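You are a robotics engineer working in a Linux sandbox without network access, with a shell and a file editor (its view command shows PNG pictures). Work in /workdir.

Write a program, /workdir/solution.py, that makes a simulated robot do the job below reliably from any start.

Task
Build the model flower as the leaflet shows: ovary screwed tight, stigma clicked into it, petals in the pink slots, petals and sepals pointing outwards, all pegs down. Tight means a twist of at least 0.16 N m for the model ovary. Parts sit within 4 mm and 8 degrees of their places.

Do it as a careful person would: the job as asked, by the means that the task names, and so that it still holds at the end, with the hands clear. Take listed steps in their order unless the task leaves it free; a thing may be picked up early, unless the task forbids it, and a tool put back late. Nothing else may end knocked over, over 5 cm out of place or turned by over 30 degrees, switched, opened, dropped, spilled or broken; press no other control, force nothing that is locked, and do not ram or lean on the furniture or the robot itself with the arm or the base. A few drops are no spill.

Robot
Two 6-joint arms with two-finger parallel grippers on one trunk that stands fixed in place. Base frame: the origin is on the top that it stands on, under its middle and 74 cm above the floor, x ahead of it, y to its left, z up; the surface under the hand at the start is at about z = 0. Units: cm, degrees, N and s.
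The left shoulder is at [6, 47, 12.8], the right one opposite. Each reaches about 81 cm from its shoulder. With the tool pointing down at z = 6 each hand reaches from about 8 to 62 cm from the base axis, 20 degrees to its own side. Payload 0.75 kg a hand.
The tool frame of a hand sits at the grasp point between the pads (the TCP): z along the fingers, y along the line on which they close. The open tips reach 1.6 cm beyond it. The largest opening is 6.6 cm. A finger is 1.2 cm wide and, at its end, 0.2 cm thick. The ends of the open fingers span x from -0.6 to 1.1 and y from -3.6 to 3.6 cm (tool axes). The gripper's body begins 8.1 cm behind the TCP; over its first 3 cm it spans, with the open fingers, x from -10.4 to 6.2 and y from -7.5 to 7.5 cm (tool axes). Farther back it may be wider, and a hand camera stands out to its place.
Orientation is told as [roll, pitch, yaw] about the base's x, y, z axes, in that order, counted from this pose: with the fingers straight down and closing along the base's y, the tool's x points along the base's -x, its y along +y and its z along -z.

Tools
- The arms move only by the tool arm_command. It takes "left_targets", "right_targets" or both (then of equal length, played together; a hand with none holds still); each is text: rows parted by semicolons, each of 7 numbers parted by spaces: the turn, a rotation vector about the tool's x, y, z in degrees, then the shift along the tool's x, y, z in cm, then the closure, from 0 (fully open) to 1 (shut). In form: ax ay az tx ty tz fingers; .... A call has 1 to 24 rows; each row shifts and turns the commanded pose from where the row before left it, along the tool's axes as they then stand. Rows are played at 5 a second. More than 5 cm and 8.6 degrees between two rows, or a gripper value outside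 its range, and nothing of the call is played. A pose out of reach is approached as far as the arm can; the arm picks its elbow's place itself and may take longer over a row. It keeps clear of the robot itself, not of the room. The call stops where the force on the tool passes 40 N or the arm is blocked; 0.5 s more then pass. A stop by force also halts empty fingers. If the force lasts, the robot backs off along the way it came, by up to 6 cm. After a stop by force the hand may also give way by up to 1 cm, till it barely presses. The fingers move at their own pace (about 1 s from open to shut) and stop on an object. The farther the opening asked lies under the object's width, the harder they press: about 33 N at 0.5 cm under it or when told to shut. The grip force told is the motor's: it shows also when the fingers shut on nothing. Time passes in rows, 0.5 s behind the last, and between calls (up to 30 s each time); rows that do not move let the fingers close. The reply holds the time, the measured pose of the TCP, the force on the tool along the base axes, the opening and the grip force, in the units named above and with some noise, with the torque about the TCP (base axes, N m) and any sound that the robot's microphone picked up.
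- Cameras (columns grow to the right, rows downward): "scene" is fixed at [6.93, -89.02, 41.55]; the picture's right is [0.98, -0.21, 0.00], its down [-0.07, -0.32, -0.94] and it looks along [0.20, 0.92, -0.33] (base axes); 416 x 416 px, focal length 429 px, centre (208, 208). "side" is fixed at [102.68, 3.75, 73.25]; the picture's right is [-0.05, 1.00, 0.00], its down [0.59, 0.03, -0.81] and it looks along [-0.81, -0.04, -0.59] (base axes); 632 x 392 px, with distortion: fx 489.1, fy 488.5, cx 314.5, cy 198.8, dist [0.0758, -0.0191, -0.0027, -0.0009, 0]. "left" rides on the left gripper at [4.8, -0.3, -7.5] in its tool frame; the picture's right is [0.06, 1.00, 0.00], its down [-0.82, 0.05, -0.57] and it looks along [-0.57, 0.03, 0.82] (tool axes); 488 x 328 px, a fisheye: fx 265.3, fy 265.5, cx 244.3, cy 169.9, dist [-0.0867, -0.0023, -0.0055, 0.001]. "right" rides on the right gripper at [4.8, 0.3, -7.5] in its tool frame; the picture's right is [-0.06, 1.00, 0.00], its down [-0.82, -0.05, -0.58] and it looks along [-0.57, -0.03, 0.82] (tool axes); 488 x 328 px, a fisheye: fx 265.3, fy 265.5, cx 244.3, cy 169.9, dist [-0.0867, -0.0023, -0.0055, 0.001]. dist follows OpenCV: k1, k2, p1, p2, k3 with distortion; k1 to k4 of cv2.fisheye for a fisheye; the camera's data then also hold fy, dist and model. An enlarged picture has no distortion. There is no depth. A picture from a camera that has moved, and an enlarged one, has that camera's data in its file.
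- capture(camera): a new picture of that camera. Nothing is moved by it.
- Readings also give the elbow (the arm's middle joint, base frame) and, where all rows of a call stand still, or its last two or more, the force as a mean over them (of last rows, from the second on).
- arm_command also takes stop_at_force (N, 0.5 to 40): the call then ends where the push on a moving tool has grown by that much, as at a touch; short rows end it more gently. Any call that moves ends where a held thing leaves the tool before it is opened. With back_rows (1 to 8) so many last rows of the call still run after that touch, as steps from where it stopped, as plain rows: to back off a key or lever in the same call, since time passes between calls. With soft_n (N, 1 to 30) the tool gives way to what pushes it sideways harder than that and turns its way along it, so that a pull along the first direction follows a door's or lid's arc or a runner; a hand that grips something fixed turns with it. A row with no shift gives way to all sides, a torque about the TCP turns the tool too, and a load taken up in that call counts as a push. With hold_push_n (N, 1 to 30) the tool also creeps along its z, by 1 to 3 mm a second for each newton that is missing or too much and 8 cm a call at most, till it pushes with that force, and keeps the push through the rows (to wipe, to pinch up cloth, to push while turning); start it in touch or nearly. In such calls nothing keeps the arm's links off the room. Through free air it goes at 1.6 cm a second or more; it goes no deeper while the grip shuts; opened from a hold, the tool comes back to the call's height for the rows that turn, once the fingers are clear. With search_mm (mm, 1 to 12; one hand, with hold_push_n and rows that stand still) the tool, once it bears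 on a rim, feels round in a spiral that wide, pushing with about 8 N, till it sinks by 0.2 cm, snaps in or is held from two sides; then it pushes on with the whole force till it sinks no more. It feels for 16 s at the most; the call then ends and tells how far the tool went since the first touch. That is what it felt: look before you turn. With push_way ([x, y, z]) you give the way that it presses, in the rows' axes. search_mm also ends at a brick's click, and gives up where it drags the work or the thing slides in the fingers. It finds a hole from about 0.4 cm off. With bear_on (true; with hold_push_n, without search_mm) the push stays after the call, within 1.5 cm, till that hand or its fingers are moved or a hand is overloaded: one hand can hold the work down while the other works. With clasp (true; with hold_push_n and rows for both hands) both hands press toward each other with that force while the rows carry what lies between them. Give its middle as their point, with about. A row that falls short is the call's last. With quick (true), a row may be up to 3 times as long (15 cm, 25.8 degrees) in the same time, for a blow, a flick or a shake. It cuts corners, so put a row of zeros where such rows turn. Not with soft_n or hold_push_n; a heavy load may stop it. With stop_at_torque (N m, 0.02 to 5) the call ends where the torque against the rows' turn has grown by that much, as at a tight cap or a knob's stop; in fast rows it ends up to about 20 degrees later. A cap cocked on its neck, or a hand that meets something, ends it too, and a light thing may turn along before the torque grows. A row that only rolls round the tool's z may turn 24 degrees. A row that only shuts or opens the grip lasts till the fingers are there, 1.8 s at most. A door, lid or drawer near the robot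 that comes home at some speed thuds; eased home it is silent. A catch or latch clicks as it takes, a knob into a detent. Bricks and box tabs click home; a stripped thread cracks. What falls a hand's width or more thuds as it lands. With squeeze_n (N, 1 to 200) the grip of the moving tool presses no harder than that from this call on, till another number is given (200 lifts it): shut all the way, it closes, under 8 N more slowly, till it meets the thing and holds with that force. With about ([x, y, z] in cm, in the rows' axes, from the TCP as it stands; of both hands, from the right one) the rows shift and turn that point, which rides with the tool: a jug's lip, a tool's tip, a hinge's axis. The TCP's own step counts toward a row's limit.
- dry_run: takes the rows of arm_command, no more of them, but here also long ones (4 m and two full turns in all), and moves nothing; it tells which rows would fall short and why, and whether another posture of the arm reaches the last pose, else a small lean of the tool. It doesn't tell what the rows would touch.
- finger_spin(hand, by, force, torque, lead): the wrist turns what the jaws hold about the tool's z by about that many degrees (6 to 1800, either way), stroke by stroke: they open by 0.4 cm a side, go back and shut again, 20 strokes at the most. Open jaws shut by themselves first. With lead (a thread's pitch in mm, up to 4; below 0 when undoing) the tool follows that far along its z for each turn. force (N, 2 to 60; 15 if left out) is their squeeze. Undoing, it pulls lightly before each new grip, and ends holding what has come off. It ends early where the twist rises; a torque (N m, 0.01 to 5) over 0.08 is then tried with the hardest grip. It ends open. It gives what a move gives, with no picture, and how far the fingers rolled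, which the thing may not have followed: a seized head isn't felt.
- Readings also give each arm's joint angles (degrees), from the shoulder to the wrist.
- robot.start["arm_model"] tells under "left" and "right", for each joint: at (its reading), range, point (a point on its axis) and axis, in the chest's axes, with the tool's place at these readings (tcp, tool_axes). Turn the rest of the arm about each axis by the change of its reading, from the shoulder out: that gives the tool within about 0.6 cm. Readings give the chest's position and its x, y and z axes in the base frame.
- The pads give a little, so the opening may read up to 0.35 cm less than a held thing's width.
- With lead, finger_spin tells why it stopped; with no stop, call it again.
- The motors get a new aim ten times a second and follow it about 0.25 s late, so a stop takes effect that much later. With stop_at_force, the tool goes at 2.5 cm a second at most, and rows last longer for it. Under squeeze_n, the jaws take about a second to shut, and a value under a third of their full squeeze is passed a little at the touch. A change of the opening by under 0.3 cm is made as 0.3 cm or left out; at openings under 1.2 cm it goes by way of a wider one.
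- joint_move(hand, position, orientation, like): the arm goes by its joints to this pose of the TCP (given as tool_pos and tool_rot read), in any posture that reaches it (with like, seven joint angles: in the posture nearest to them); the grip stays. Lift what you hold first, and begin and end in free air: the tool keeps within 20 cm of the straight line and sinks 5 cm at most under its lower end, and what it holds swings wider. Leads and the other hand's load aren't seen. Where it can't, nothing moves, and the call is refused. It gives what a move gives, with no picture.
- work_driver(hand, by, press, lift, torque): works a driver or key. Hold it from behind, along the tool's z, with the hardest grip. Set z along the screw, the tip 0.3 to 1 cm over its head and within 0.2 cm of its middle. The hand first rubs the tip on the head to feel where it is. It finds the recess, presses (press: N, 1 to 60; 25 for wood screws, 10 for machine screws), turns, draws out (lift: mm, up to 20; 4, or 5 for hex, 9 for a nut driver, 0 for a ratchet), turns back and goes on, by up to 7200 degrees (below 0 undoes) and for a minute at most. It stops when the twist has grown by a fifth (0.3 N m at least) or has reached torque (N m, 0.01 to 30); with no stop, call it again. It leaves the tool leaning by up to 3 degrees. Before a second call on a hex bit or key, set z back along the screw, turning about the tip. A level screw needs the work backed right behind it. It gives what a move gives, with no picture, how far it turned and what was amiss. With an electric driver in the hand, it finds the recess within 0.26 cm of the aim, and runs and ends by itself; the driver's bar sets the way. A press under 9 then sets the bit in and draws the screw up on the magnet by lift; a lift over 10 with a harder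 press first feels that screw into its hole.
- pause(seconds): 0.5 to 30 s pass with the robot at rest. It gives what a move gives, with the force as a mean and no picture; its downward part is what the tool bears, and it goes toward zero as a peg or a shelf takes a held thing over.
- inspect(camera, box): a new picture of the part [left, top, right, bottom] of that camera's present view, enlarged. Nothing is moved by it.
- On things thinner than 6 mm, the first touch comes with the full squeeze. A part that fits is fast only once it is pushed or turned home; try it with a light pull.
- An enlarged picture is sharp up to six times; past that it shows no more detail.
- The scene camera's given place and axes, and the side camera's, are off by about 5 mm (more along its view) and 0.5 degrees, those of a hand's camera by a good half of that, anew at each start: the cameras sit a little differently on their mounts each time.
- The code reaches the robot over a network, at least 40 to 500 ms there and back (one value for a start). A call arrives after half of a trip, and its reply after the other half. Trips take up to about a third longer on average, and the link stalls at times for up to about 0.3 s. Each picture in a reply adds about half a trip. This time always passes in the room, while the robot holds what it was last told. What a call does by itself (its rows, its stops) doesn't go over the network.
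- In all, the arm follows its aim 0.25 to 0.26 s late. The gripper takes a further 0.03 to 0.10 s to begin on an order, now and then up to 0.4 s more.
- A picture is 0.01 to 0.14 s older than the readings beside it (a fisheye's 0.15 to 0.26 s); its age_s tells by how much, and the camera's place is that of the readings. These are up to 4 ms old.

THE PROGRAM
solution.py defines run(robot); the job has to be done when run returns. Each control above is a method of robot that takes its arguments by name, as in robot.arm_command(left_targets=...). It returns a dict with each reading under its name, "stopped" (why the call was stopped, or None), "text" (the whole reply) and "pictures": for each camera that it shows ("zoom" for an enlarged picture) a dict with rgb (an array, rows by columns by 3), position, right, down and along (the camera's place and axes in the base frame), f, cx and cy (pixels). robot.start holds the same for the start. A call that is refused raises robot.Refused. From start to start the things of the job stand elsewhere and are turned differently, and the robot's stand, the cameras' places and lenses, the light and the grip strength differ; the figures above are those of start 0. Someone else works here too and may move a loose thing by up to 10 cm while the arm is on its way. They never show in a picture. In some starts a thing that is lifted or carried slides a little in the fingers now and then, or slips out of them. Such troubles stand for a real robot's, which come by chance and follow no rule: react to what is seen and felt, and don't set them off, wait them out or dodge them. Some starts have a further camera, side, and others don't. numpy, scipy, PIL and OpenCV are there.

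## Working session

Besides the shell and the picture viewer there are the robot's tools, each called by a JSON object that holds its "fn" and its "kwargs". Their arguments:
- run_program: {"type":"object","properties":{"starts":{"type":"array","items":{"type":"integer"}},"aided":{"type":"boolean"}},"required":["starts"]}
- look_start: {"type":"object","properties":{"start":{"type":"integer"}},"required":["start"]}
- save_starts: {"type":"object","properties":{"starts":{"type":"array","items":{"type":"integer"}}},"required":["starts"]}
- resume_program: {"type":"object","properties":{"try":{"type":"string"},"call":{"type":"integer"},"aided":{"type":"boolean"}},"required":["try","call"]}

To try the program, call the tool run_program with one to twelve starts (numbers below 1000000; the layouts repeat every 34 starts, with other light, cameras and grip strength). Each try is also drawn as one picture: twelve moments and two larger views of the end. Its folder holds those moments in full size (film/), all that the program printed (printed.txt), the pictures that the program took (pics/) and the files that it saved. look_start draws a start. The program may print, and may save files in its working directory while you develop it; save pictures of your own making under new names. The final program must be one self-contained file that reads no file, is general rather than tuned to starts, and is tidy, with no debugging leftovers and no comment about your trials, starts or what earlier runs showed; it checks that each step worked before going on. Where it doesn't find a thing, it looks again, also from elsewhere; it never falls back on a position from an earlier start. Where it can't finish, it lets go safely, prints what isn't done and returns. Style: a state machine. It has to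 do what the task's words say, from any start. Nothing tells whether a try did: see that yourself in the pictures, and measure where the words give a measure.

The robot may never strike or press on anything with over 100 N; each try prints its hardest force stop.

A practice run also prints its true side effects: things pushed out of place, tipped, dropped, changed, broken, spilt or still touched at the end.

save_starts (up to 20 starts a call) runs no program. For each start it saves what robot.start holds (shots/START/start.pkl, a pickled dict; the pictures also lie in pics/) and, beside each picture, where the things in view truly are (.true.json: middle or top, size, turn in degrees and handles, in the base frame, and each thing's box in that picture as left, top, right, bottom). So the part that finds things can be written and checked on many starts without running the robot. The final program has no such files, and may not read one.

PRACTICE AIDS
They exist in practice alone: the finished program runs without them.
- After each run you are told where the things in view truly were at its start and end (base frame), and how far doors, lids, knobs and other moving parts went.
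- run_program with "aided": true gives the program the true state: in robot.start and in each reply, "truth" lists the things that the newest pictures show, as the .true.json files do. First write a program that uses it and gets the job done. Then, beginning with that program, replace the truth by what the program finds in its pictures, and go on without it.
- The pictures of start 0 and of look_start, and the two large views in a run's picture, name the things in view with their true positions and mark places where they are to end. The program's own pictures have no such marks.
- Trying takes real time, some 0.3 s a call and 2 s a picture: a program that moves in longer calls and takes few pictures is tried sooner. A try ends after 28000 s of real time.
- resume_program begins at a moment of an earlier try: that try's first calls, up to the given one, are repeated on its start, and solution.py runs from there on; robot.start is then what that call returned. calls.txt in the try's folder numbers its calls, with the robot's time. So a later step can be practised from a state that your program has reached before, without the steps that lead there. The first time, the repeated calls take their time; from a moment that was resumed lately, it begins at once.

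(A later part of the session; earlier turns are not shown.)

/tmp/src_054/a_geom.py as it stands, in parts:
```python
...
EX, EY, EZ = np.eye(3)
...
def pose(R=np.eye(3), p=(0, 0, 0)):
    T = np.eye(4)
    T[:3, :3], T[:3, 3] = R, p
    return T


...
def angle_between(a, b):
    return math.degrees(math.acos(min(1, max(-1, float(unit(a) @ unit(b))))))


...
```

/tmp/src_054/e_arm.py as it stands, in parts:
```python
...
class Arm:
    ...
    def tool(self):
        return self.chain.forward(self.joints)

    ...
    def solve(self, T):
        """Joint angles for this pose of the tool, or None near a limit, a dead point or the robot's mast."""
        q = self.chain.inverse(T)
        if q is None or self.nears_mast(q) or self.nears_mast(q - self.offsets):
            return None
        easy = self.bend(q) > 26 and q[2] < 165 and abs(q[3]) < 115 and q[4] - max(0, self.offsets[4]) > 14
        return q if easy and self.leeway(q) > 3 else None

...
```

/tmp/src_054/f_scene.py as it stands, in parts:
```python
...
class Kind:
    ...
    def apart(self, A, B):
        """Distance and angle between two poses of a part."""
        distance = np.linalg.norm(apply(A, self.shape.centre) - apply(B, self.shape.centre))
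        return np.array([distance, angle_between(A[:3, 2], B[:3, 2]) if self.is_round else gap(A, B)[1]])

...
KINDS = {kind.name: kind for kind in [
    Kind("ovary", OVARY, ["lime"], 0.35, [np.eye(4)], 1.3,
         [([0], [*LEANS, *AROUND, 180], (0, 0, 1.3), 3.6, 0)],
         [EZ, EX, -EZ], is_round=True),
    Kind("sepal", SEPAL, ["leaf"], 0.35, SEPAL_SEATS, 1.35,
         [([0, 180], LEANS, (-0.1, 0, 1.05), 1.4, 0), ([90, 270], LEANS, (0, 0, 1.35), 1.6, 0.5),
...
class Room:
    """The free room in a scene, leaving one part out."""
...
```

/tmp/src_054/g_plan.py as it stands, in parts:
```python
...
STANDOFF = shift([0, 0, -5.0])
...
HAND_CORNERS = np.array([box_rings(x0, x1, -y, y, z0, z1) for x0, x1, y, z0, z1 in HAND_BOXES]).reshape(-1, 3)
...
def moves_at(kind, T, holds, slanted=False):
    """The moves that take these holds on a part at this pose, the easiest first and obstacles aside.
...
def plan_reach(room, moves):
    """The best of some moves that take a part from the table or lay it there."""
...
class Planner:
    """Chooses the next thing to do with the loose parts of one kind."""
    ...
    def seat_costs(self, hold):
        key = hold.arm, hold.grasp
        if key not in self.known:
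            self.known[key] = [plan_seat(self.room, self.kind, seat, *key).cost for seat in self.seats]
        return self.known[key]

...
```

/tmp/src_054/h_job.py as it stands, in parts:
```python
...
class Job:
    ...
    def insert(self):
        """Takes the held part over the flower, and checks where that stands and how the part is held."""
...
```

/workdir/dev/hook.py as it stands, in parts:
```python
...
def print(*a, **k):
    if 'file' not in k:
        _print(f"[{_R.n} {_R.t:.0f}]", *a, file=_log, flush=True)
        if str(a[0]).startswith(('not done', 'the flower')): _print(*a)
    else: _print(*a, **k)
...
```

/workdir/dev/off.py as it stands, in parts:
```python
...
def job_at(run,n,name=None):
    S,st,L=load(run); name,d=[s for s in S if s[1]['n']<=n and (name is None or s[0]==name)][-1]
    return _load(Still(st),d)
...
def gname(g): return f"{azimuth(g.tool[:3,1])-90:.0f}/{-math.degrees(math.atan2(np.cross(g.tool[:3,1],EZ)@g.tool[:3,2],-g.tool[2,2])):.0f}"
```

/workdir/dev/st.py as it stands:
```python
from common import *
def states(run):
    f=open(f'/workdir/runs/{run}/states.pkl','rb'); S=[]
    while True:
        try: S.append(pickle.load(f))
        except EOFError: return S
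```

```bash
cd /workdir && grep -n "^OVARY" -A3 src/c_parts.py; cat > dev/t98.py <<'E'
from off import *
run='054_start4733'
for n in (68,71,88):
    job=job_at(run,n,'choose'); sc=job.scene; part=[p for p in sc.loose if p.kind.name=='ovary'][0]; K=part.kind
    print(n,part.pose[:3,3],part.pose[:3,2],'tilt',math.degrees(math.asin(part.pose[2,2])))
    pl=Planner(sc,K); room=Room(sc,part)
    for hold in pl.holds:
        if gname(hold.grasp) not in('0/40','0/50','0/60','-180/-40','-180/-50','-180/-60') : continue
        ms=moves_at(K,part.pose,[hold],True)
        out=[]
        for m in ms[:4]:
            out.append((round(m.cost,1),round(plan_reach(room,[m]).cost,1),round(m.tool[2,2],2),round((HAND_CORNERS@m.tool[2,:3]).min()+m.tool[2,3],1), m.arm.solve(m.tool@STANDOFF) is not None))
        print('  ',hold.arm.hand,gname(hold.grasp),'seat',round(min(pl.seat_costs(hold)),1),len(ms),str(out).replace('np.float64',''))
E
python3 dev/t98.py; python3 - <<'E'
import re,glob,numpy as np,sys
sys.path.insert(0,'/workdir/dev')
from st import *
T=[]
for r in sorted(glob.glob('/workdir/runs/0[45][0-4]*')):
    try: S=states(os.path.basename(r))
    except Exception: continue
    for (n0,d0),(n1,d1) in zip(S,S[1:]):
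        if n0=='fetch' and n1 in('carry','choose') and d1['plan'] and d1['plan'][0][0]=='ovary':
            P=d1['plan'][0][1]
            if abs(P[2,2])<.2 and P[2,3]<2.4: T.append((math.degrees(math.asin(P[2,2])),angle_between(d0['plan'][3][:3,2],-EZ)))
T=np.array(T); print(len(T),'tilt when seen at a slant',T[T[:,1]>25,0].round(0),'from above',T[T[:,1]<=25,0].round(0))
E
```

```text
17:OVARY = Shape([(round_rings([(0, 1.8), (2.1, 1.8), (2.89, 1.31), (2.9, 0.86), (4.3, 0.86)]), "lime")])
18-STIGMA = Shape([
19-    (round_rings([(-1.15, 0.17), (-1.03, 0.255), (0, 0.255), (0, 0.75), (0.05, 0.75), (0.88, 0.43), (3.5, 0.43)], 14),
20-     "lime"),
68 [21.411 12.77   1.776] [-0.866 -0.499  0.004] tilt 0.21831582896436305
   left 0/50 seat 0.9 4 [((1.0), (1.0), (-0.77), (4.2), True), ((1.2), 1000.0, (-0.74), (3.7), True), ((1.2), (1.2), (-0.74), (3.7), True), ((1.8), 1000.0, (-0.67), (2.8), True)]
   left 0/40 seat 1.3 4 [((1.1), 1000.0, (-0.65), (2.5), False), ((1.3), 1000.0, (-0.62), (2.0), False), ((1.4), 1000.0, (-0.62), (2.0), False), ((1.9), 1000.0, (-0.56), (1.5), True)]
   right 0/50 seat 0.8 4 [((1.0), (1.0), (-0.77), (4.2), True), ((1.2), 1000.0, (-0.74), (3.7), False), ((1.2), 1000.0, (-0.74), (3.7), True), ((3.1), 1000.0, (-0.67), (2.8), True)]
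   right 0/40 seat 1.0 3 [((1.2), 1000.0, (-0.65), (2.5), False), ((1.5), 1000.0, (-0.62), (2.0), True), ((2.8), 1000.0, (-0.56), (1.5), True)]
71 [21.366 12.725  1.878] [-0.859 -0.509 -0.058] tilt -3.3029036022283007
   left 0/50 seat 0.9 4 [((1.1), 1000.0, (-0.73), (3.6), False), ((1.3), 1000.0, (-0.7), (3.2), True), ((1.3), 1000.0, (-0.7), (3.2), False), ((1.9), 1000.0, (-0.63), (2.3), True)]
   left 0/40 seat 1.3 1 [((2.0), 1000.0, (-0.51), (1.0), False)]
   right 0/50 seat 0.8 4 [((1.1), 1000.0, (-0.73), (3.6), True), ((1.3), 1000.0, (-0.7), (3.2), False), ((1.3), 1000.0, (-0.7), (3.2), True), ((3.5), 1000.0, (-0.63), (2.3), True)]
   right 0/40 seat 1.0 3 [((1.4), 1000.0, (-0.6), (1.9), False), ((1.8), 1000.0, (-0.58), (1.4), False), ((3.3), 1000.0, (-0.51), (1.0), True)]
88 [21.583 12.478  1.91 ] [-0.855 -0.516 -0.06 ] tilt -3.4213855542072906
   left 0/50 seat 0.9 4 [((1.1), 1000.0, (-0.73), (3.6), False), ((1.3), 1000.0, (-0.7), (3.2), True), ((1.3), 1000.0, (-0.7), (3.2), False), ((1.9), 1000.0, (-0.62), (2.4), True)]
   left 0/40 seat 1.3 2 [((1.5), 1000.0, (-0.57), (1.5), False), ((2.0), 1000.0, (-0.51), (1.0), True)]
   right 0/50 seat 0.8 4 [((1.1), 1000.0, (-0.73), (3.6), True), ((1.3), 1000.0, (-0.7), (3.2), False), ((1.4), 1000.0, (-0.7), (3.2), True), ((3.7), 1000.0, (-0.62), (2.4), True)]
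   right 0/40 seat 1.0 3 [((1.4), 1000.0, (-0.6), (1.9), False), ((1.8), 1000.0, (-0.57), (1.5), False), ((3.4), 1000.0, (-0.51), (1.0), True)]
106 tilt when seen at a slant [-3. -3. -2. -2. -2. -3. -3. -2. -2. -2. -4. -3. -3. -3. -4. -3. -2. -2. -3. -3. -3. -3. -4. -4. -3. -4. -4. -4. -3. -3. -3. -3. -4. -3. -3. -3. -2. -3. -3. -3. -3. -3.
 -3. -3. -3. -3. -3. -5. -6. -2. -2. -3. -4. -3. -3. -3. -3. -3. -3. -3. -2. -3. -3. -3. -4. -4. -4. -4. -4. -4. -4. -4. -4. -3. -4. -3. -4. -4. -4. -4. -4. -4. -4. -3.
 -2.] from above [-3. -2. -3. -3. -3. -3. -4. -3. -3. -3. -3. -3. -4. -3. -3. -3. -3. -3. -3. -3. -4.]
```

```bash
cd /workdir && cat > dev/t99.py <<'E'
from off import *
R=collections.defaultdict(list)
for r in sorted(glob.glob('/workdir/runs/0[345]*')):
    r=os.path.basename(r)
    if r[:3] not in('039','040','041','042','044','053','054') or r.endswith('4733'): continue
    try: S=states(r)
    except Exception: continue
    for i,(n,d) in enumerate(S):
        if n=='lay_down' and d['plan'][5] is not None and i+3<len(S) and S[i+1][0]=='choose':
            name=d['plan'][0][0]; spot=d['plan'][5]; K=KINDS[name]
            for j in range(i+2,len(S)-1):
                if S[j][0]=='fetch' and S[j][1]['plan'][0][0]==name and K.apart(S[j][1]['plan'][0][1],spot)[0]<3:
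                    P=S[j+1][1]['plan'][0][1]
                    R[name].append((*K.apart(P,spot),angle_between(P[2,:3],spot[2,:3]),math.degrees(math.asin(P[2,2])-math.asin(spot[2,2])),S[j+1][0]=='carry',S[j][1]['plan'][4] is not None)); break
for k,v in R.items():
    v=np.array(v); print(k,len(v),'median',np.median(v,0).round(1),'90%',np.percentile(np.abs(v),90,axis=0).round(1),'mean',v.mean(0)[-2:].round(2))
E
python3 dev/t99.py
```

```text
ovary 41 median [ 0.3  2.9  2.9 -2.9  1.   1. ] 90% [0.5 3.7 3.6 3.6 1.  1. ] mean [0.78 1.  ]
petal 12 median [ 0.2  0.6  0.4 -0.1  1.   1. ] 90% [0.3 1.1 1.  0.8 1.  1. ] mean [1. 1.]
stigma 19 median [0.3 4.2 4.2 4.2 1.  1. ] 90% [0.4 4.4 4.4 4.4 1.  1. ] mean [1.   0.95]
stamen 10 median [0.2 3.1 3.  3.  1.  1. ] 90% [0.5 3.4 3.3 3.3 1.  1. ] mean [0.9 1. ]
sepal 21 median [0.2 1.  0.7 0.1 1.  1. ] 90% [0.3 1.7 1.4 1.  1.  1. ] mean [1.   0.81]
```

```bash
cd /workdir; wc -l src/*.py; cat dev/build.sh; cat src/f_scene.py
```

```text
   158 src/a_geom.py
    93 src/b_shapes.py
    55 src/c_parts.py
   414 src/d_vision.py
   303 src/e_arm.py
   276 src/f_scene.py
   281 src/g_plan.py
   645 src/h_job.py
  2225 total
#!/bin/bash
# build.sh            -> final program;  build.sh dev/x.py -> with hook and snippet
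cd /workdir
if [ -n "$1" ]; then cat src/*.py dev/hook.py "$@" > solution.py; else cat src/*.py | grep -v '# DEV$' > solution.py; fi
python3 -c "import ast;ast.parse(open('solution.py').read())" && wc -l solution.py


# ---------------------------------------------------------------- kinds of parts and ways to hold them

PAD = np.array([0.35, 0, 1.2])
SLACK, RELEASE = 0.55, 0.35  # room between each finger and a part on the way to it, and on letting go
GRAZE = 0.25  # the tips may come this much nearer to what lies under them than to other things


class Grasp:
    """The tool's pose in a part's axes, and the width of the part between the fingers."""

    def __init__(self, tool, width, cost=0.0):
        self.tool, self.width, self.cost = tool, width, cost
        self.wide = min(6.6, width + 3.2)

    def fits(self, cloud):
        """Whether the fingers can shut without meeting another piece of the part."""
        x, y, z = apply(inv(self.tool), cloud).T
        x0, x1, inner, outer = (np.interp(z, FINGER[:, 0], column) for column in FINGER.T[1:])
        beside = np.abs(y) - self.width / 2
        return not ((z < TIP[2] + 0.1) & (x > x0 - 0.1) & (x < x1 + 0.1)
                    & (beside > inner + 0.08) & (beside < outer + SLACK + 0.1)).any()


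class Kind:
    """One kind of part.

    holds: rows of azimuths, leans toward the camera's side, point of contact, width and cost of its grasps.
    rests: directions of the part that point up when it lies still, the handiest first.
    depth: how far it sinks into its seat. squeeze: the hardest grip that it gets, in N.
    Round parts are the same at any turn about their axis.
    """

    def __init__(self, name, shape, tints, grain, seats, depth, holds, rests, squeeze=200, is_round=False):
        self.name, self.shape, self.seats, self.depth, self.is_round = name, shape, seats, depth, is_round
        self.rests, self.squeeze = unit(rests), squeeze
        self.looks = Looks([shape], tints, [EZ, *rests], range(0, 360, 15), grain)
        if is_round:
            self.looks.usual = np.array([*{tuple(R[:, 2].round(3)): R for R in self.looks.usual}.values()])
        self.cloud, self.coarse = shape.cloud(0.25), shape.cloud(0.9)
        self.foot = shape.vertices[:, 2].min() * EZ
        self.spins = [turn([0, 0, angle]) for angle in (range(0, 360, 15) if is_round else [0])]
        grasps = [Grasp(pose(rot_z(around) @ rot_y(-lean) @ FINGERS_DOWN, contact) @ shift(-PAD), width,
                        cost + min(1, (lean / 70) ** 2))
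                  for arounds, leans, contact, width, cost in holds for around in arounds for lean in leans]
        self.grasps = [grasp for grasp in grasps if grasp.fits(self.cloud)]

    def tidy(self, T):
        """Turns a round part about its axis so that its x axis points up, or ahead if it stands."""
        return frame(T[:3, 2], EZ if abs(T[2, 2]) < 0.9 else EX, T[:3, 3]) if self.is_round else T

    def apart(self, A, B):
        """Distance and angle between two poses of a part."""
        distance = np.linalg.norm(apply(A, self.shape.centre) - apply(B, self.shape.centre))
        return np.array([distance, angle_between(A[:3, 2], B[:3, 2]) if self.is_round else gap(A, B)[1]])

    def sits(self, T, seat):
        """Whether a part at this pose is in that seat. Ovary and stigma stand higher until they are made fast."""
        distance, angle = self.apart(T, seat)
        return distance < (0.72 if self.name in ("ovary", "stigma") else 0.42) and angle < 7.5


LEANS = range(-50, 61, 10)
ASIDE = (-105, -90, -75, 75, 90, 105)
AROUND = (*ASIDE, -135, -120, 120, 135)
UNDER = range(120, 241, 20)
KINDS = {kind.name: kind for kind in [
    Kind("ovary", OVARY, ["lime"], 0.35, [np.eye(4)], 1.3,
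         [([0], [*LEANS, *AROUND, 180], (0, 0, 1.3), 3.6, 0)],
         [EZ, EX, -EZ], is_round=True),
    Kind("sepal", SEPAL, ["leaf"], 0.35, SEPAL_SEATS, 1.35,
         [([0, 180], LEANS, (-0.1, 0, 1.05), 1.4, 0), ([90, 270], LEANS, (0, 0, 1.35), 1.6, 0.5),
          ([0, 180], [*ASIDE, *UNDER], (-0.1, 0, 0.6), 1.4, 0), ([90, 270], [*ASIDE, *UNDER], (0, 0, -0.85), 1.0, 0),
          ([90, 270], ASIDE, (0, 0, 1.6), 1.6, 1)],
         [(-0.336, 0, 0.942), (0.247, 0.969, 0), (0.247, -0.969, 0), EX, (-0.207, 0, -0.978),
          (0.169, 0.932, 0.32), (0.169, -0.932, 0.32)]),
    Kind("petal", PETAL, ["pink"], 0.55, PETAL_SEATS, 1.35,
         [([0, 180], LEANS, (-0.2, 0, 1.05), 1.4, 0),
          ([0, 180], [*ASIDE, *UNDER], (-0.2, 0, 0.6), 1.4, 0), ([90, 270], [*ASIDE, *UNDER], (0, 0, -0.85), 1.0, 0)],
         [(-0.509, 0, 0.861), (0.426, 0.905, 0), (0.426, -0.905, 0), (0.231, 0, -0.973),
          (-0.488, 0.318, 0.813), (-0.488, -0.318, 0.813), (-0.3, 0, 0.95)], squeeze=16),
    Kind("stigma", STIGMA, ["orange", "lime"], 0.3, [shift([0, 0, 4.3])], 1.15,
         [([0], [*LEANS, *AROUND], (0, 0, 4.35), 1.82, 0), ([0], AROUND, (0, 0, 2.0), 0.86, 3)],
         [(0.999, 0, -0.04)], is_round=True),
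    Kind("stamen", STAMEN, ["yellow", "cream"], 0.3, STAMEN_SEATS, 1.35,
         [([0], [*LEANS, *AROUND], (0, 0, 6.65), 1.3, 0), *(([0], AROUND, (0, 0, z), 0.6, 3) for z in (1.9, 4.0))],
         [(0.999, 0, -0.03)], is_round=True)]}
BOARD_LOOKS = Looks([BOARD], ["wood"], [EZ], range(-24, 25, 3), 0.8, level=True)


class Part:
    """A part and its pose: in the room while it is loose, in the disc's axes once it is fitted."""

    def __init__(self, kind, T):
        self.kind, self.pose, self.failures, self.moves = kind, T, [], 0

    def bad_luck(self, hold):
        """Cost of trying a hold that is like those that have failed on this part."""
        angles = [gap(failed.grasp.tool, hold.grasp.tool)[1] for failed in self.failures if failed.arm is hold.arm]
        return 0.3 * len(self.failures) + 3 * sum(math.exp(-(angle / 15) ** 2) for angle in angles)

    @property
    def centre(self):
        return apply(self.pose, self.kind.shape.centre)


# ---------------------------------------------------------------- the scene and the room for the hand

class HandCloud:
    """Points on the hand; pads is the room that each of them wants round it."""

    def __init__(self, near, far, body):
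        parts = []
        for side in (1, -1):
            finger = Shape([([[(x1, side * yi, z), (x0, side * yi, z), (x0, side * yo, z), (x1, side * yo, z)]
                              for z, x0, x1, yi, yo in FINGER], "dark")])
            fine, coarse = finger.cloud(near), finger.cloud(far)
            parts.append((np.vstack([fine[fine[:, 2] > -1], coarse[coarse[:, 2] <= -1]]), side, 0))
        for x0, x1, y, z0, z1 in HAND_BOXES:
            parts.append((Shape([(box_rings(x0, x1, -y, y, z0, z1), "dark")]).cloud(body), 0, 0.25 * body))
        self.points = np.vstack([points for points, _, _ in parts])
        self.sides = np.concatenate([np.full(len(points), side) for points, side, _ in parts])
        self.pads = np.concatenate([pad + 0.035 * (TIP[2] - points[:, 2]) for points, _, pad in parts])

    def at(self, opening):
        return self.points + np.outer(self.sides * opening / 2, EY)


FINE_HAND, COARSE_HAND = HandCloud(0.35, 0.8, 2.4), HandCloud(1.0, 2.0, 3.6)


class Scene:
    """What is known of the things on the table."""

    def __init__(self, arms):
        self.arms, self.stand, self.leaflet = arms, None, None
        self.boards, self.loose, self.fitted = [], [], []

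    def free_seats(self, kind):
        taken = [part.pose[:3, 3] for part in self.fitted if part.kind is kind]
        return [seat for seat in kind.seats if all(np.linalg.norm(seat[:3, 3] - p) > 1 for p in taken)]

    def missing(self, kind):
        return len(kind.seats) - sum(part.kind is kind for part in self.loose + self.fitted)

    def fitted_one(self, name):
        return next((part for part in self.fitted if part.kind.name == name), None)

    def adopt(self, kind, T):
        """Notes a part that was found at this pose, as fitted if that is one of the free seats."""
        seat = next((seat for seat in self.free_seats(kind) if kind.sits(T, self.stand @ seat)), None)
        if seat is None:
            self.loose.append(Part(kind, self.settled(kind, T)))
        else:
            self.fitted.append(Part(kind, seat))

    def flower(self, without=None):
        """The fitted parts as posed shapes in the disc's axes."""
        return [(part.kind.shape, part.pose) for part in self.fitted if part is not without]

    def things(self, without=None):
        """The posed shapes that may hide something."""
        return [*((shape, self.stand) for shape in (DISC, MARKS, FOOT)), *((BOARD, T) for T in self.boards),
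                *((shape, self.stand @ T) for shape, T in self.flower(without)),
                *((part.kind.shape, part.pose) for part in self.loose if part is not without)]

    def top(self):
        """The height of the flower as it is now."""
        return DISC_LEVEL + max([1.3, *(apply(T, shape.vertices)[:, 2].max() for shape, T in self.flower())])

    def solids(self, points):
        """Distance from the table, the boards, the leaflet, the stand and the robot's bases; below 0 inside."""
        found = points[:, 2]
        boxes = [(T, (11.5, 13, BOARD_LEVEL)) for T in (T @ shift(-BOARD_LEVEL * EZ) for T in self.boards)]
        if self.leaflet is not None:
            boxes.append((self.leaflet @ LEAFLET_TILT @ shift([0.5, 0, 15]), (0.7, 21.3, 15.5)))
        for T, half in boxes:
            beyond = np.abs(apply(inv(T), points)) - half
            found = np.minimum(found, np.linalg.norm(np.maximum(beyond, 0), axis=1) + np.minimum(beyond.max(1), 0))
        drums = [((0, 0), 6.0, -9, 9.5), ((MAST_SLANT * points[:, 2], 0), 3.8, -9, 99)]
        for arm in self.arms:
            drums += [(arm.chain.shoulder[:2], 10.7, -9, 9.0), (arm.chain.shoulder[:2], 6.5, -9, 32)]
        if self.stand is not None:
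            drums += [(self.stand[:2, 3], 7.1, DISC_LEVEL - 2, DISC_LEVEL), (self.stand[:2, 3], 7.5, -9, 2.2),
                      (self.stand[:2, 3], 1.2, -9, DISC_LEVEL)]
        for (x, y), radius, low, high in drums:
            aside = np.hypot(points[:, 0] - x, points[:, 1] - y) - radius
            above = np.abs(points[:, 2] - (low + high) / 2) - (high - low) / 2
            distance = np.hypot(np.maximum(aside, 0), np.maximum(above, 0)) + np.minimum(np.maximum(aside, above), 0)
            found = np.minimum(found, distance)
        return found

    def search(self, kind, views, without=None):
        """A search for parts that distrusts poses in which they would reach into something solid, holes aside."""
        def oddness(T):
            points = apply(T, kind.coarse)
            return 0.3 * max(0, -(points[:, 2] if T[2, 2] > 0.97 else self.solids(points)).min() - 0.5)

        return Search(kind.looks, views, self.things(without), oddness)

    def settled(self, kind, T):
        """A measured pose, moved up or down onto what the part rests on."""
        for board in self.boards:
            x, y, z = apply(inv(board), T[:3, 3])
            if abs(x) < 10.8 and abs(y) < 12.3 and abs(z) < 0.7 and T[2, 2] > 0.97:
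                return kind.tidy(shift(-z * EZ) @ T)
        rises = np.arange(0, 0.71, 0.05)
        sunk = [max(0, -self.solids(apply(T, kind.cloud) + rise * EZ).min()) + 0.6 * rise for rise in rises]
        return kind.tidy(shift(rises[np.argmin(sunk)] * EZ) @ T)


class Room:
    """The free room in a scene, leaving one part out."""

    def __init__(self, scene, without=None):
        self.scene = scene
        clouds = [apply(part.pose, part.kind.cloud) for part in scene.loose if part is not without]
        clouds += [apply(scene.stand @ part.pose, part.kind.cloud) for part in scene.fitted if part is not without]
        self.tree = cKDTree(np.vstack([[(0, 0, -9)], *clouds]), balanced_tree=False)

    def parts(self, points, limit=2.5):
        return np.minimum(self.tree.query(points, distance_upper_bound=limit)[0], limit)

    def around(self, points, limit=2.5):
        return np.minimum(self.parts(points, limit), self.scene.solids(points))

    def for_hand(self, *stages):
        """The least room round the hand at some stages, each a pose of the tool and an opening."""
        points = np.vstack([apply(tool, FINE_HAND.at(opening)) for tool, opening in stages])
        room = np.minimum(self.parts(points), self.scene.solids(points + GRAZE * EZ))
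        return (room.reshape(len(stages), -1) - FINE_HAND.pads).min()

    def along(self, arm, path, load):
        """How much more room there is along a path of joint angles than is wanted; less is wanted at its ends."""
        steps = np.vstack([np.linspace(a, b, int(np.abs(b - a)[:3].max() / 2 + np.abs(b - a).max() / 12) + 2)
                           for a, b in zip(path, path[1:])])
        body = np.vstack([COARSE_HAND.at(arm.opening), load])
        points = np.array([apply(arm.chain.forward(q), body) for q in steps])
        from_ends = np.minimum(*(np.linalg.norm(points - points[k], axis=2) for k in (0, -1)))
        room = self.around(points.reshape(-1, 3), 3.5).reshape(from_ends.shape)
        other = next(other for other in self.scene.arms if other is not arm)
        _, wrist, tool = other.chain.links(other.joints)
        for point, radius in ((wrist, 5), (apply(tool, [-2, 0, -10]), 9), (tool[:3, 3], 4)):
            room = np.minimum(room, np.linalg.norm(points - point, axis=2) - radius)
        wanted = np.minimum(3.0, 0.8 * np.minimum(room[0], room[-1]) + 0.2 * from_ends)
        return (room - wanted).min()

    def route(self, arm, goal, load=np.zeros((0, 3))):
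        """Joint angles that lead to the goal, over the things in the way; if need be the hand rises on a slant."""
        options = []
        asides = [0 * EX, *(distance * heading(angle) for distance in (5, 10) for angle in range(0, 360, 45))]
        for aside, level in itertools.product(asides, (0, 12, 17, 22, 26, 30, 35)):
            ends = [raised(arm, q, load, level, aside) for q in (arm.joints, goal)]
            path = [q for q in ends if q is not None] + [goal]
            options.append((self.along(arm, [arm.joints, *path], load), path))
            if options[-1][0] >= 0:
                break
        return max(options, key=lambda option: option[0])[1]


def raised(arm, q, load, level, aside):
    """Joint angles that lift the hand and its load to this level and shift them aside, or None if they are above it."""
    T = arm.chain.forward(q)
    rise = level - apply(T, np.vstack([COARSE_HAND.points, load]))[:, 2].min()
    return within_reach(arm, shift(rise * EZ + aside) @ T) if rise > 1 else None


def within_reach(arm, T):
    """Joint angles for this pose, with the hand leaning out as far as it takes to get there."""
    outward = unit((T[:3, 3] - arm.chain.shoulder) * [1, 1, 0])
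    for lean in (0, 6, 12, 20, 30, 45):
        q = arm.solve(pose(rot(lean * np.cross(outward, EZ)) @ T[:3, :3], T[:3, 3]))
        if q is not None:
            return q
    return None
```

```bash
cd /workdir; cat src/g_plan.py
```

```text
# ---------------------------------------------------------------- planning

NEVER, TOPPLE, RELAY = 1e3, 15.0, 4.0  # costs
STANDOFF = shift([0, 0, -5.0])
# Rolls of the hand round a part that lies loose, and their costs; the part rolls into line as the fingers shut.
ROLLS = [(shift(PAD) @ turn([angle, 0, 0]) @ shift(-PAD), (angle != 0) + (angle / 10) ** 2)
         for angle in (0, 8, -8, 16, -16, 24, -24)]
HAND_CORNERS = np.array([box_rings(x0, x1, -y, y, z0, z1) for x0, x1, y, z0, z1 in HAND_BOXES]).reshape(-1, 3)


class Move:
    """A pose of a hand's tool, the grasp that goes with it, and what it costs."""

    def __init__(self, cost=NEVER, arm=None, grasp=None, tool=None):
        self.cost, self.arm, self.grasp, self.tool = cost, arm, grasp, tool

    def plus(self, cost):
        return Move(self.cost + cost, self.arm, self.grasp, self.tool)


def by_cost(option):
    return option.cost


def strain(arm, T):
    """Cost of holding the tool at a pose, by its slant and by the arm's posture."""
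    if T[2, 2] > -0.42 or abs(T[2, 1]) > 0.8 or (HAND_CORNERS @ T[2, :3]).min() + T[2, 3] < 0.9:
        return NEVER
    q = arm.solve(T)
    if q is None:
        return NEVER
    excess = np.array([angle_between(T[:3, 2], -EZ), 46 - arm.bend(q), q[2] - 148, abs(q[3]) - 50, 32 - q[4],
                       abs(q[5]) - 150])
    return ((np.maximum(excess, 0) / (55, 11, 10, 50, 14, 30)) ** 2).sum()


def tightness(room, least=0.1):
    """Cost of working with this much room."""
    return NEVER if room < least else 3 * (max(0, 0.7 - room) / 0.6) ** 2 + 6 * (room < 0.1)


def moves_at(kind, T, holds, slanted=False):
    """The moves that take these holds on a part at this pose, the easiest first and obstacles aside.

    With slanted, a part that lies may also be taken from a little to its side.
    """
    spins = kind.spins if slanted or abs(T[2, 2]) > 0.9 else kind.spins[::12]
    rolls = ROLLS if slanted and T[2, 2] < 0.97 and not kind.is_round else ROLLS[:1]
    moves = [Move(hold.cost + cost, hold.arm, hold.grasp, T @ spin @ hold.grasp.tool @ roll)
             for hold in holds for spin in spins for roll, cost in rolls]
    moves = [move.plus(strain(move.arm, move.tool) + slanted * 2 * move.tool[2, 1] ** 2) for move in moves]
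    return sorted((move for move in moves if move.cost < NEVER), key=by_cost)


def cheapest(moves, hindrance):
    """The best of some sorted moves; their hindrance is slow to reckon and is left out where it can't matter."""
    best = Move()
    for move in moves[:30]:
        if move.cost >= best.cost - 0.1:
            break
        best = min(best, move.plus(hindrance(move)), key=by_cost)
    return best


def plan_reach(room, moves):
    """The best of some moves that take a part from the table or lay it there."""
    def hindrance(move):
        tool, grasp = move.tool, move.grasp
        if move.arm.solve(tool @ STANDOFF) is None or move.arm.solve(shift(3 * EZ) @ tool) is None:
            return NEVER
        stages = (tool, grasp.width + 2 * SLACK), (shift(1.5 * EZ) @ tool, grasp.width), (tool @ STANDOFF, grasp.wide)
        hand = np.vstack([apply(T, FINE_HAND.at(opening)) for T, opening in stages])
        from_base = np.linalg.norm((hand - move.arm.chain.shoulder)[:, :2], axis=1)
        intrusion = np.minimum(12.4 - from_base, 10.3 - hand[:, 2]).max()  # the arm keeps well clear of its own base
        return tightness(room.for_hand(*stages), -0.3) + 10 * max(0, intrusion)

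    return cheapest(moves, hindrance)


def off_table(tool, opening):
    """This pose of the tool, raised as far as it takes to keep the fingertips from pressing on the table."""
    return shift(max(0, 0.1 - apply(tool, FINE_HAND.at(opening))[:, 2].min()) * EZ) @ tool


def blindness(kind, move, stand):
    """Cost of aiming with little of the disc in view, past the fingers and the part that they hold."""
    grasp, mount = move.grasp, move.arm.mount
    body = np.vstack([apply(inv(grasp.tool), kind.cloud), FINE_HAND.at(grasp.width)])
    marks = apply(inv(shift(2 * EZ) @ move.tool @ mount) @ stand, MARKS.vertices[::3])
    clear = cKDTree(unit(apply(inv(mount), body)), balanced_tree=False).query(unit(marks))[0] > 0.06
    share = np.mean(clear & (np.abs(marks[:, :2]).max(1) < 0.7 * marks[:, 2]))
    return NEVER if share < 0.04 else max(0, 0.15 / share - 0.7)


def plan_seat(room, kind, seat, arm, grasp, slack=0.0):
    """The best move that puts a part into a seat with this hand and grasp.

    slack widens the limits for a part that is in hand, where it never sits quite as planned.
    """
    place, camera = room.scene.stand @ seat, grasp.tool @ arm.mount
    sight = apply(inv(camera), kind.foot)
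    if angle_between(grasp.tool[:3, 2], -EZ) > 62 * (1 + slack) or abs(sight[1]) > 0.62 * (1 + slack) * sight[2]:
        return Move()
    end_on = max(0, 16 - angle_between(camera[:3, 3] - kind.foot, EZ)) / 6

    def hindrance(move):
        way = [arm.chain.forward(arm.lifted(arm.solve(move.tool), rise)) for rise in (0, 1.4, 2.8)]
        ray = np.linspace(place[:3, 3], apply(way[-1], arm.mount[:3, 3]), 24)[2:]
        stages = (move.tool, grasp.width + RELEASE), *((tool, grasp.width) for tool in way)
        return (1.5 * (room.parts(ray).min() < 0.45) + blindness(kind, move, room.scene.stand)
                + tightness(room.for_hand(*stages), 0.1 - slack))

    return cheapest(moves_at(kind, place, [Move(end_on ** 2, arm, grasp)]), hindrance)


def plan_stroke(arms, centre):
    """An arm and its joint angles, 3 degrees apart, along a long clockwise turn round a point, with the least lean."""
    for lean, arm in itertools.product((0, 10, 16, 22, 28, 34), arms):
        runs = [[]]
        for yaw in range(720, 0, -3):
            q = arm.solve(pose(rot_z(yaw) @ rot_y(-lean) @ FINGERS_DOWN, centre) @ shift(-PAD[2] * EZ))
            if q is None or runs[-1] and np.abs(q - runs[-1][-1]).max() > 20:
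                runs.append([])
            if q is not None:
                runs[-1].append(q)
        path = max(runs, key=len)[1:-1]
        if len(path) > 28:
            return arm, path
    raise Stopped("out of reach")


def lying(kind, R, place=(0, 0, 0)):
    """The pose of a part that lies on the table at this place, turned in this way."""
    cloud = kind.cloud @ R.T
    return kind.tidy(pose(R, place - cloud.mean(0) * [1, 1, 0] - cloud[:, 2].min() * EZ))


def on_bare_table(kind, T, grasp):
    """Cost of a grasp on a part that lies at this pose with nothing near it."""
    costs = [NEVER]
    for tool in (T @ spin @ grasp.tool for spin in kind.spins[::12]):
        if tool[2, 2] < -0.55 and abs(tool[2, 1]) < 0.5:
            heights = apply(tool, FINE_HAND.at(grasp.width + 2 * SLACK))[:, 2] + GRAZE
            costs.append((angle_between(tool[:3, 2], -EZ) / 55) ** 2 + tightness((heights - FINE_HAND.pads).min()))
    return min(costs)


def free_places(room, radius):
    """Free places on the table, well apart from each other; roomy ones and those between the arms come first."""
    places = grid(np.arange(8, 47, 2.0), np.arange(-32, 33, 2.0), [0.0]).reshape(-1, 3)
    ring = np.array([r * heading(angle) + 3 * EZ for r in (radius / 2, radius) for angle in range(0, 360, 30)])
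    places = places[room.around((places[:, None] + ring).reshape(-1, 3), 3).reshape(len(places), -1).min(1) > 2.4]
    chosen = []
    for place in places[np.argsort(0.3 * np.abs(places[:, 1]) - room.around(places + 11 * EZ, 9))]:
        if all(np.linalg.norm(place - other) > 6.5 for other in chosen):
            chosen.append(place)
    return chosen[:10]


class Plan:
    """Which part to take by which move, and where to: into a seat, or to a spot on the table."""

    def __init__(self, cost=NEVER, part=None, pick=None, seat=None, spot=None):
        self.cost, self.part, self.pick, self.seat, self.spot = cost, part, pick, seat, spot
        self.place = None  # the part's pose in its seat, with the turn that suits the hand
        self.approaches = self.misses = 0


class Planner:
    """Chooses the next thing to do with the loose parts of one kind."""

    def __init__(self, scene, kind):
        self.scene, self.kind, self.room = scene, kind, Room(scene)
        self.seats, self.known = scene.free_seats(kind), {}
        self.holds = [Move(grasp.cost, arm, grasp) for arm in scene.arms for grasp in kind.grasps]

    def seat_costs(self, hold):
        key = hold.arm, hold.grasp
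            self.known[key] = [plan_seat(self.room, self.kind, seat, *key).cost for seat in self.seats]

    def picks(self, part):
        """The ways to take a part, the best first."""
        room = Room(self.scene, part)
        lifts = np.vstack([apply(shift(rise * EZ) @ part.pose, self.kind.coarse) for rise in (1, 2, 3.5)])
        burden = 3 * (room.parts(lifts).min() < 0.25)
        found = [plan_reach(room, moves_at(self.kind, part.pose, [hold.plus(burden + part.bad_luck(hold))], True))
                 for hold in self.holds]
        return sorted((move for move in found if move.cost < NEVER), key=by_cost)

    def choose(self):
        """Pairs the parts with the seats. Hard seats and parts on or near the stand come first, as the flower grows."""
        picks = {part: self.picks(part) for part in self.scene.loose if part.kind is self.kind}
        picks = {part: options for part, options in picks.items() if options and part.centre[2] > DISC_LEVEL} or picks
        plans = [[min((Plan(pick.cost + self.seat_costs(pick)[k], part, pick, seat) for pick in options),
                      key=by_cost, default=Plan()) for k, seat in enumerate(self.seats)]
                 for part, options in picks.items()]
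        costs = np.array([[plan.cost for plan in row] for row in plans])
        pairs = [plans[i][k] for i, k in zip(*linear_sum_assignment(np.minimum(costs, 9 + costs / NEVER)))]
        easy = [plan for plan in pairs if plan.cost < 7]
        if easy:
            return max(easy, key=lambda plan: plan.cost - 1.3 * plan.pick.cost
                       + max(0, 24 - np.linalg.norm((plan.part.centre - self.scene.stand[:3, 3])[:2])))
        prospects = self.prospects()
        best = min(pairs + [self.relay(part, options[:16], prospects) for part, options in picks.items()], key=by_cost)
        if best.cost > TOPPLE:
            topples = [self.topple(part, options[:8]) for part, options in picks.items()]
            best = self.make_way(picks) or min(best, *topples, key=by_cost)
        return best if best.cost < NEVER else None

    def make_way(self, picks):
        """A plan to lay aside a part of another kind that hems in the parts with these picks, or None."""
        scene, bare = self.scene, copy.copy(self.scene)
        bare.loose = [part for part in scene.loose if part.kind is self.kind]
        free = min([Move(), *(pick for part in picks for pick in Planner(bare, self.kind).picks(part))], key=by_cost)
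        if free.cost > min([NEVER, *(pick.cost for options in picks.values() for pick in options)]) - 8:
            return None
        way = cKDTree(np.vstack([apply(T, FINE_HAND.at(free.grasp.wide)) for T in (free.tool, free.tool @ STANDOFF)]))
        gaps = {part: way.query(apply(part.pose, part.kind.coarse))[0].min()
                for part in scene.loose if part.kind is not self.kind}
        for part in sorted((part for part in gaps if gaps[part] < 7), key=gaps.get):
            planner = Planner(scene, part.kind)
            plan = planner.relay(part, planner.picks(part)[:16], planner.prospects(), way)
            if plan.cost < NEVER:
                return plan
        return None

    def prospects(self):
        """For each rest of a part, the holds that can take it from there, at the cost of all that then remains."""
        kind, holds = self.kind, self.holds
        rests = [lying(kind, R) for R in Looks.turns(kind.rests[:5], [0])]
        ease = np.array([[on_bare_table(kind, T, hold.grasp) for hold in holds] for T in rests])
        remaining = seating = np.array([min(self.seat_costs(hold)) for hold in holds])
        for _ in range(3):
            from_rest = (ease + remaining + [hold.cost for hold in holds]).min(1, keepdims=True)
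            remaining = np.minimum(seating, RELAY + (ease + from_rest).min(0))
        return [sorted((hold.plus(later) for hold, now, later in zip(holds, row, remaining) if now + later < NEVER),
                       key=by_cost)[:14] for row in ease]

    def relay(self, part, picks, prospects, shunned=None):
        """The best way to lay a part down so that it is nearer to being fitted, and clear of some shunned points."""
        kind, room, options = self.kind, Room(self.scene, part), []
        places = [place for place in free_places(room, kind.shape.radius)
                  if shunned is None or shunned.query(place)[0] > kind.shape.radius + 2]
        for up, onward in zip(kind.rests, prospects):
            rest, onward = lying(kind, Looks.turns([up], [0])[0]), [hold.plus(part.bad_luck(hold)) for hold in onward]
            holds = [pick for pick in picks if on_bare_table(kind, rest, pick.grasp) < NEVER]
            for R in Looks.turns([up], [0] if kind.is_round and abs(up[2]) > 0.9 else range(0, 360, 30)):
                for spot in (lying(kind, R, place) for place in places):
                    lay = moves_at(kind, spot, holds[:6])
                    take = moves_at(kind, spot, onward) if lay else []
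                    if take:
                        options.append((lay[0].cost + take[0].cost, spot, lay, take))
        best = Plan()
        for least, spot, lay, take in sorted(options, key=lambda option: option[0])[:60]:
            if RELAY + least >= best.cost - 0.3:
                break
            move = plan_reach(room, lay)
            if move.cost < NEVER:
                pick = next(pick for pick in picks if (pick.arm, pick.grasp) == (move.arm, move.grasp))
                cost = RELAY + move.cost + plan_reach(room, take).cost
                best = min(best, Plan(cost, part, pick, spot=spot), key=by_cost)
        return best

    def topple(self, part, picks):
        """The best way to stand a part on the table so tilted that it falls toward its handiest rest when let go."""
        kind, room = self.kind, Room(self.scene, part)
        places, rests = free_places(room, kind.shape.radius + 2)[:4], Looks.turns(kind.rests[:1], range(0, 360, 45))
        options = []
        for pick, lean, rest in itertools.product(picks, (62, 54, 44, 34), rests):
            fingers = rest @ pick.grasp.tool[:3, 2]
            tilt = max(0, angle_between(fingers, -EZ) - lean)
            for place in places:
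                spot = lying(kind, rot(tilt * unit(np.cross(fingers, -EZ))) @ rest, place + 0.3 * EZ)
                options += [(move.plus(TOPPLE + tilt / 10), pick, spot) for move in moves_at(kind, spot, [pick])[:1]]
        options = sorted(options, key=lambda option: option[0].cost)[:60]
        return min((Plan(plan_reach(room, [move]).cost, part, pick, spot=spot) for move, pick, spot in options),
                   key=by_cost, default=Plan())
```

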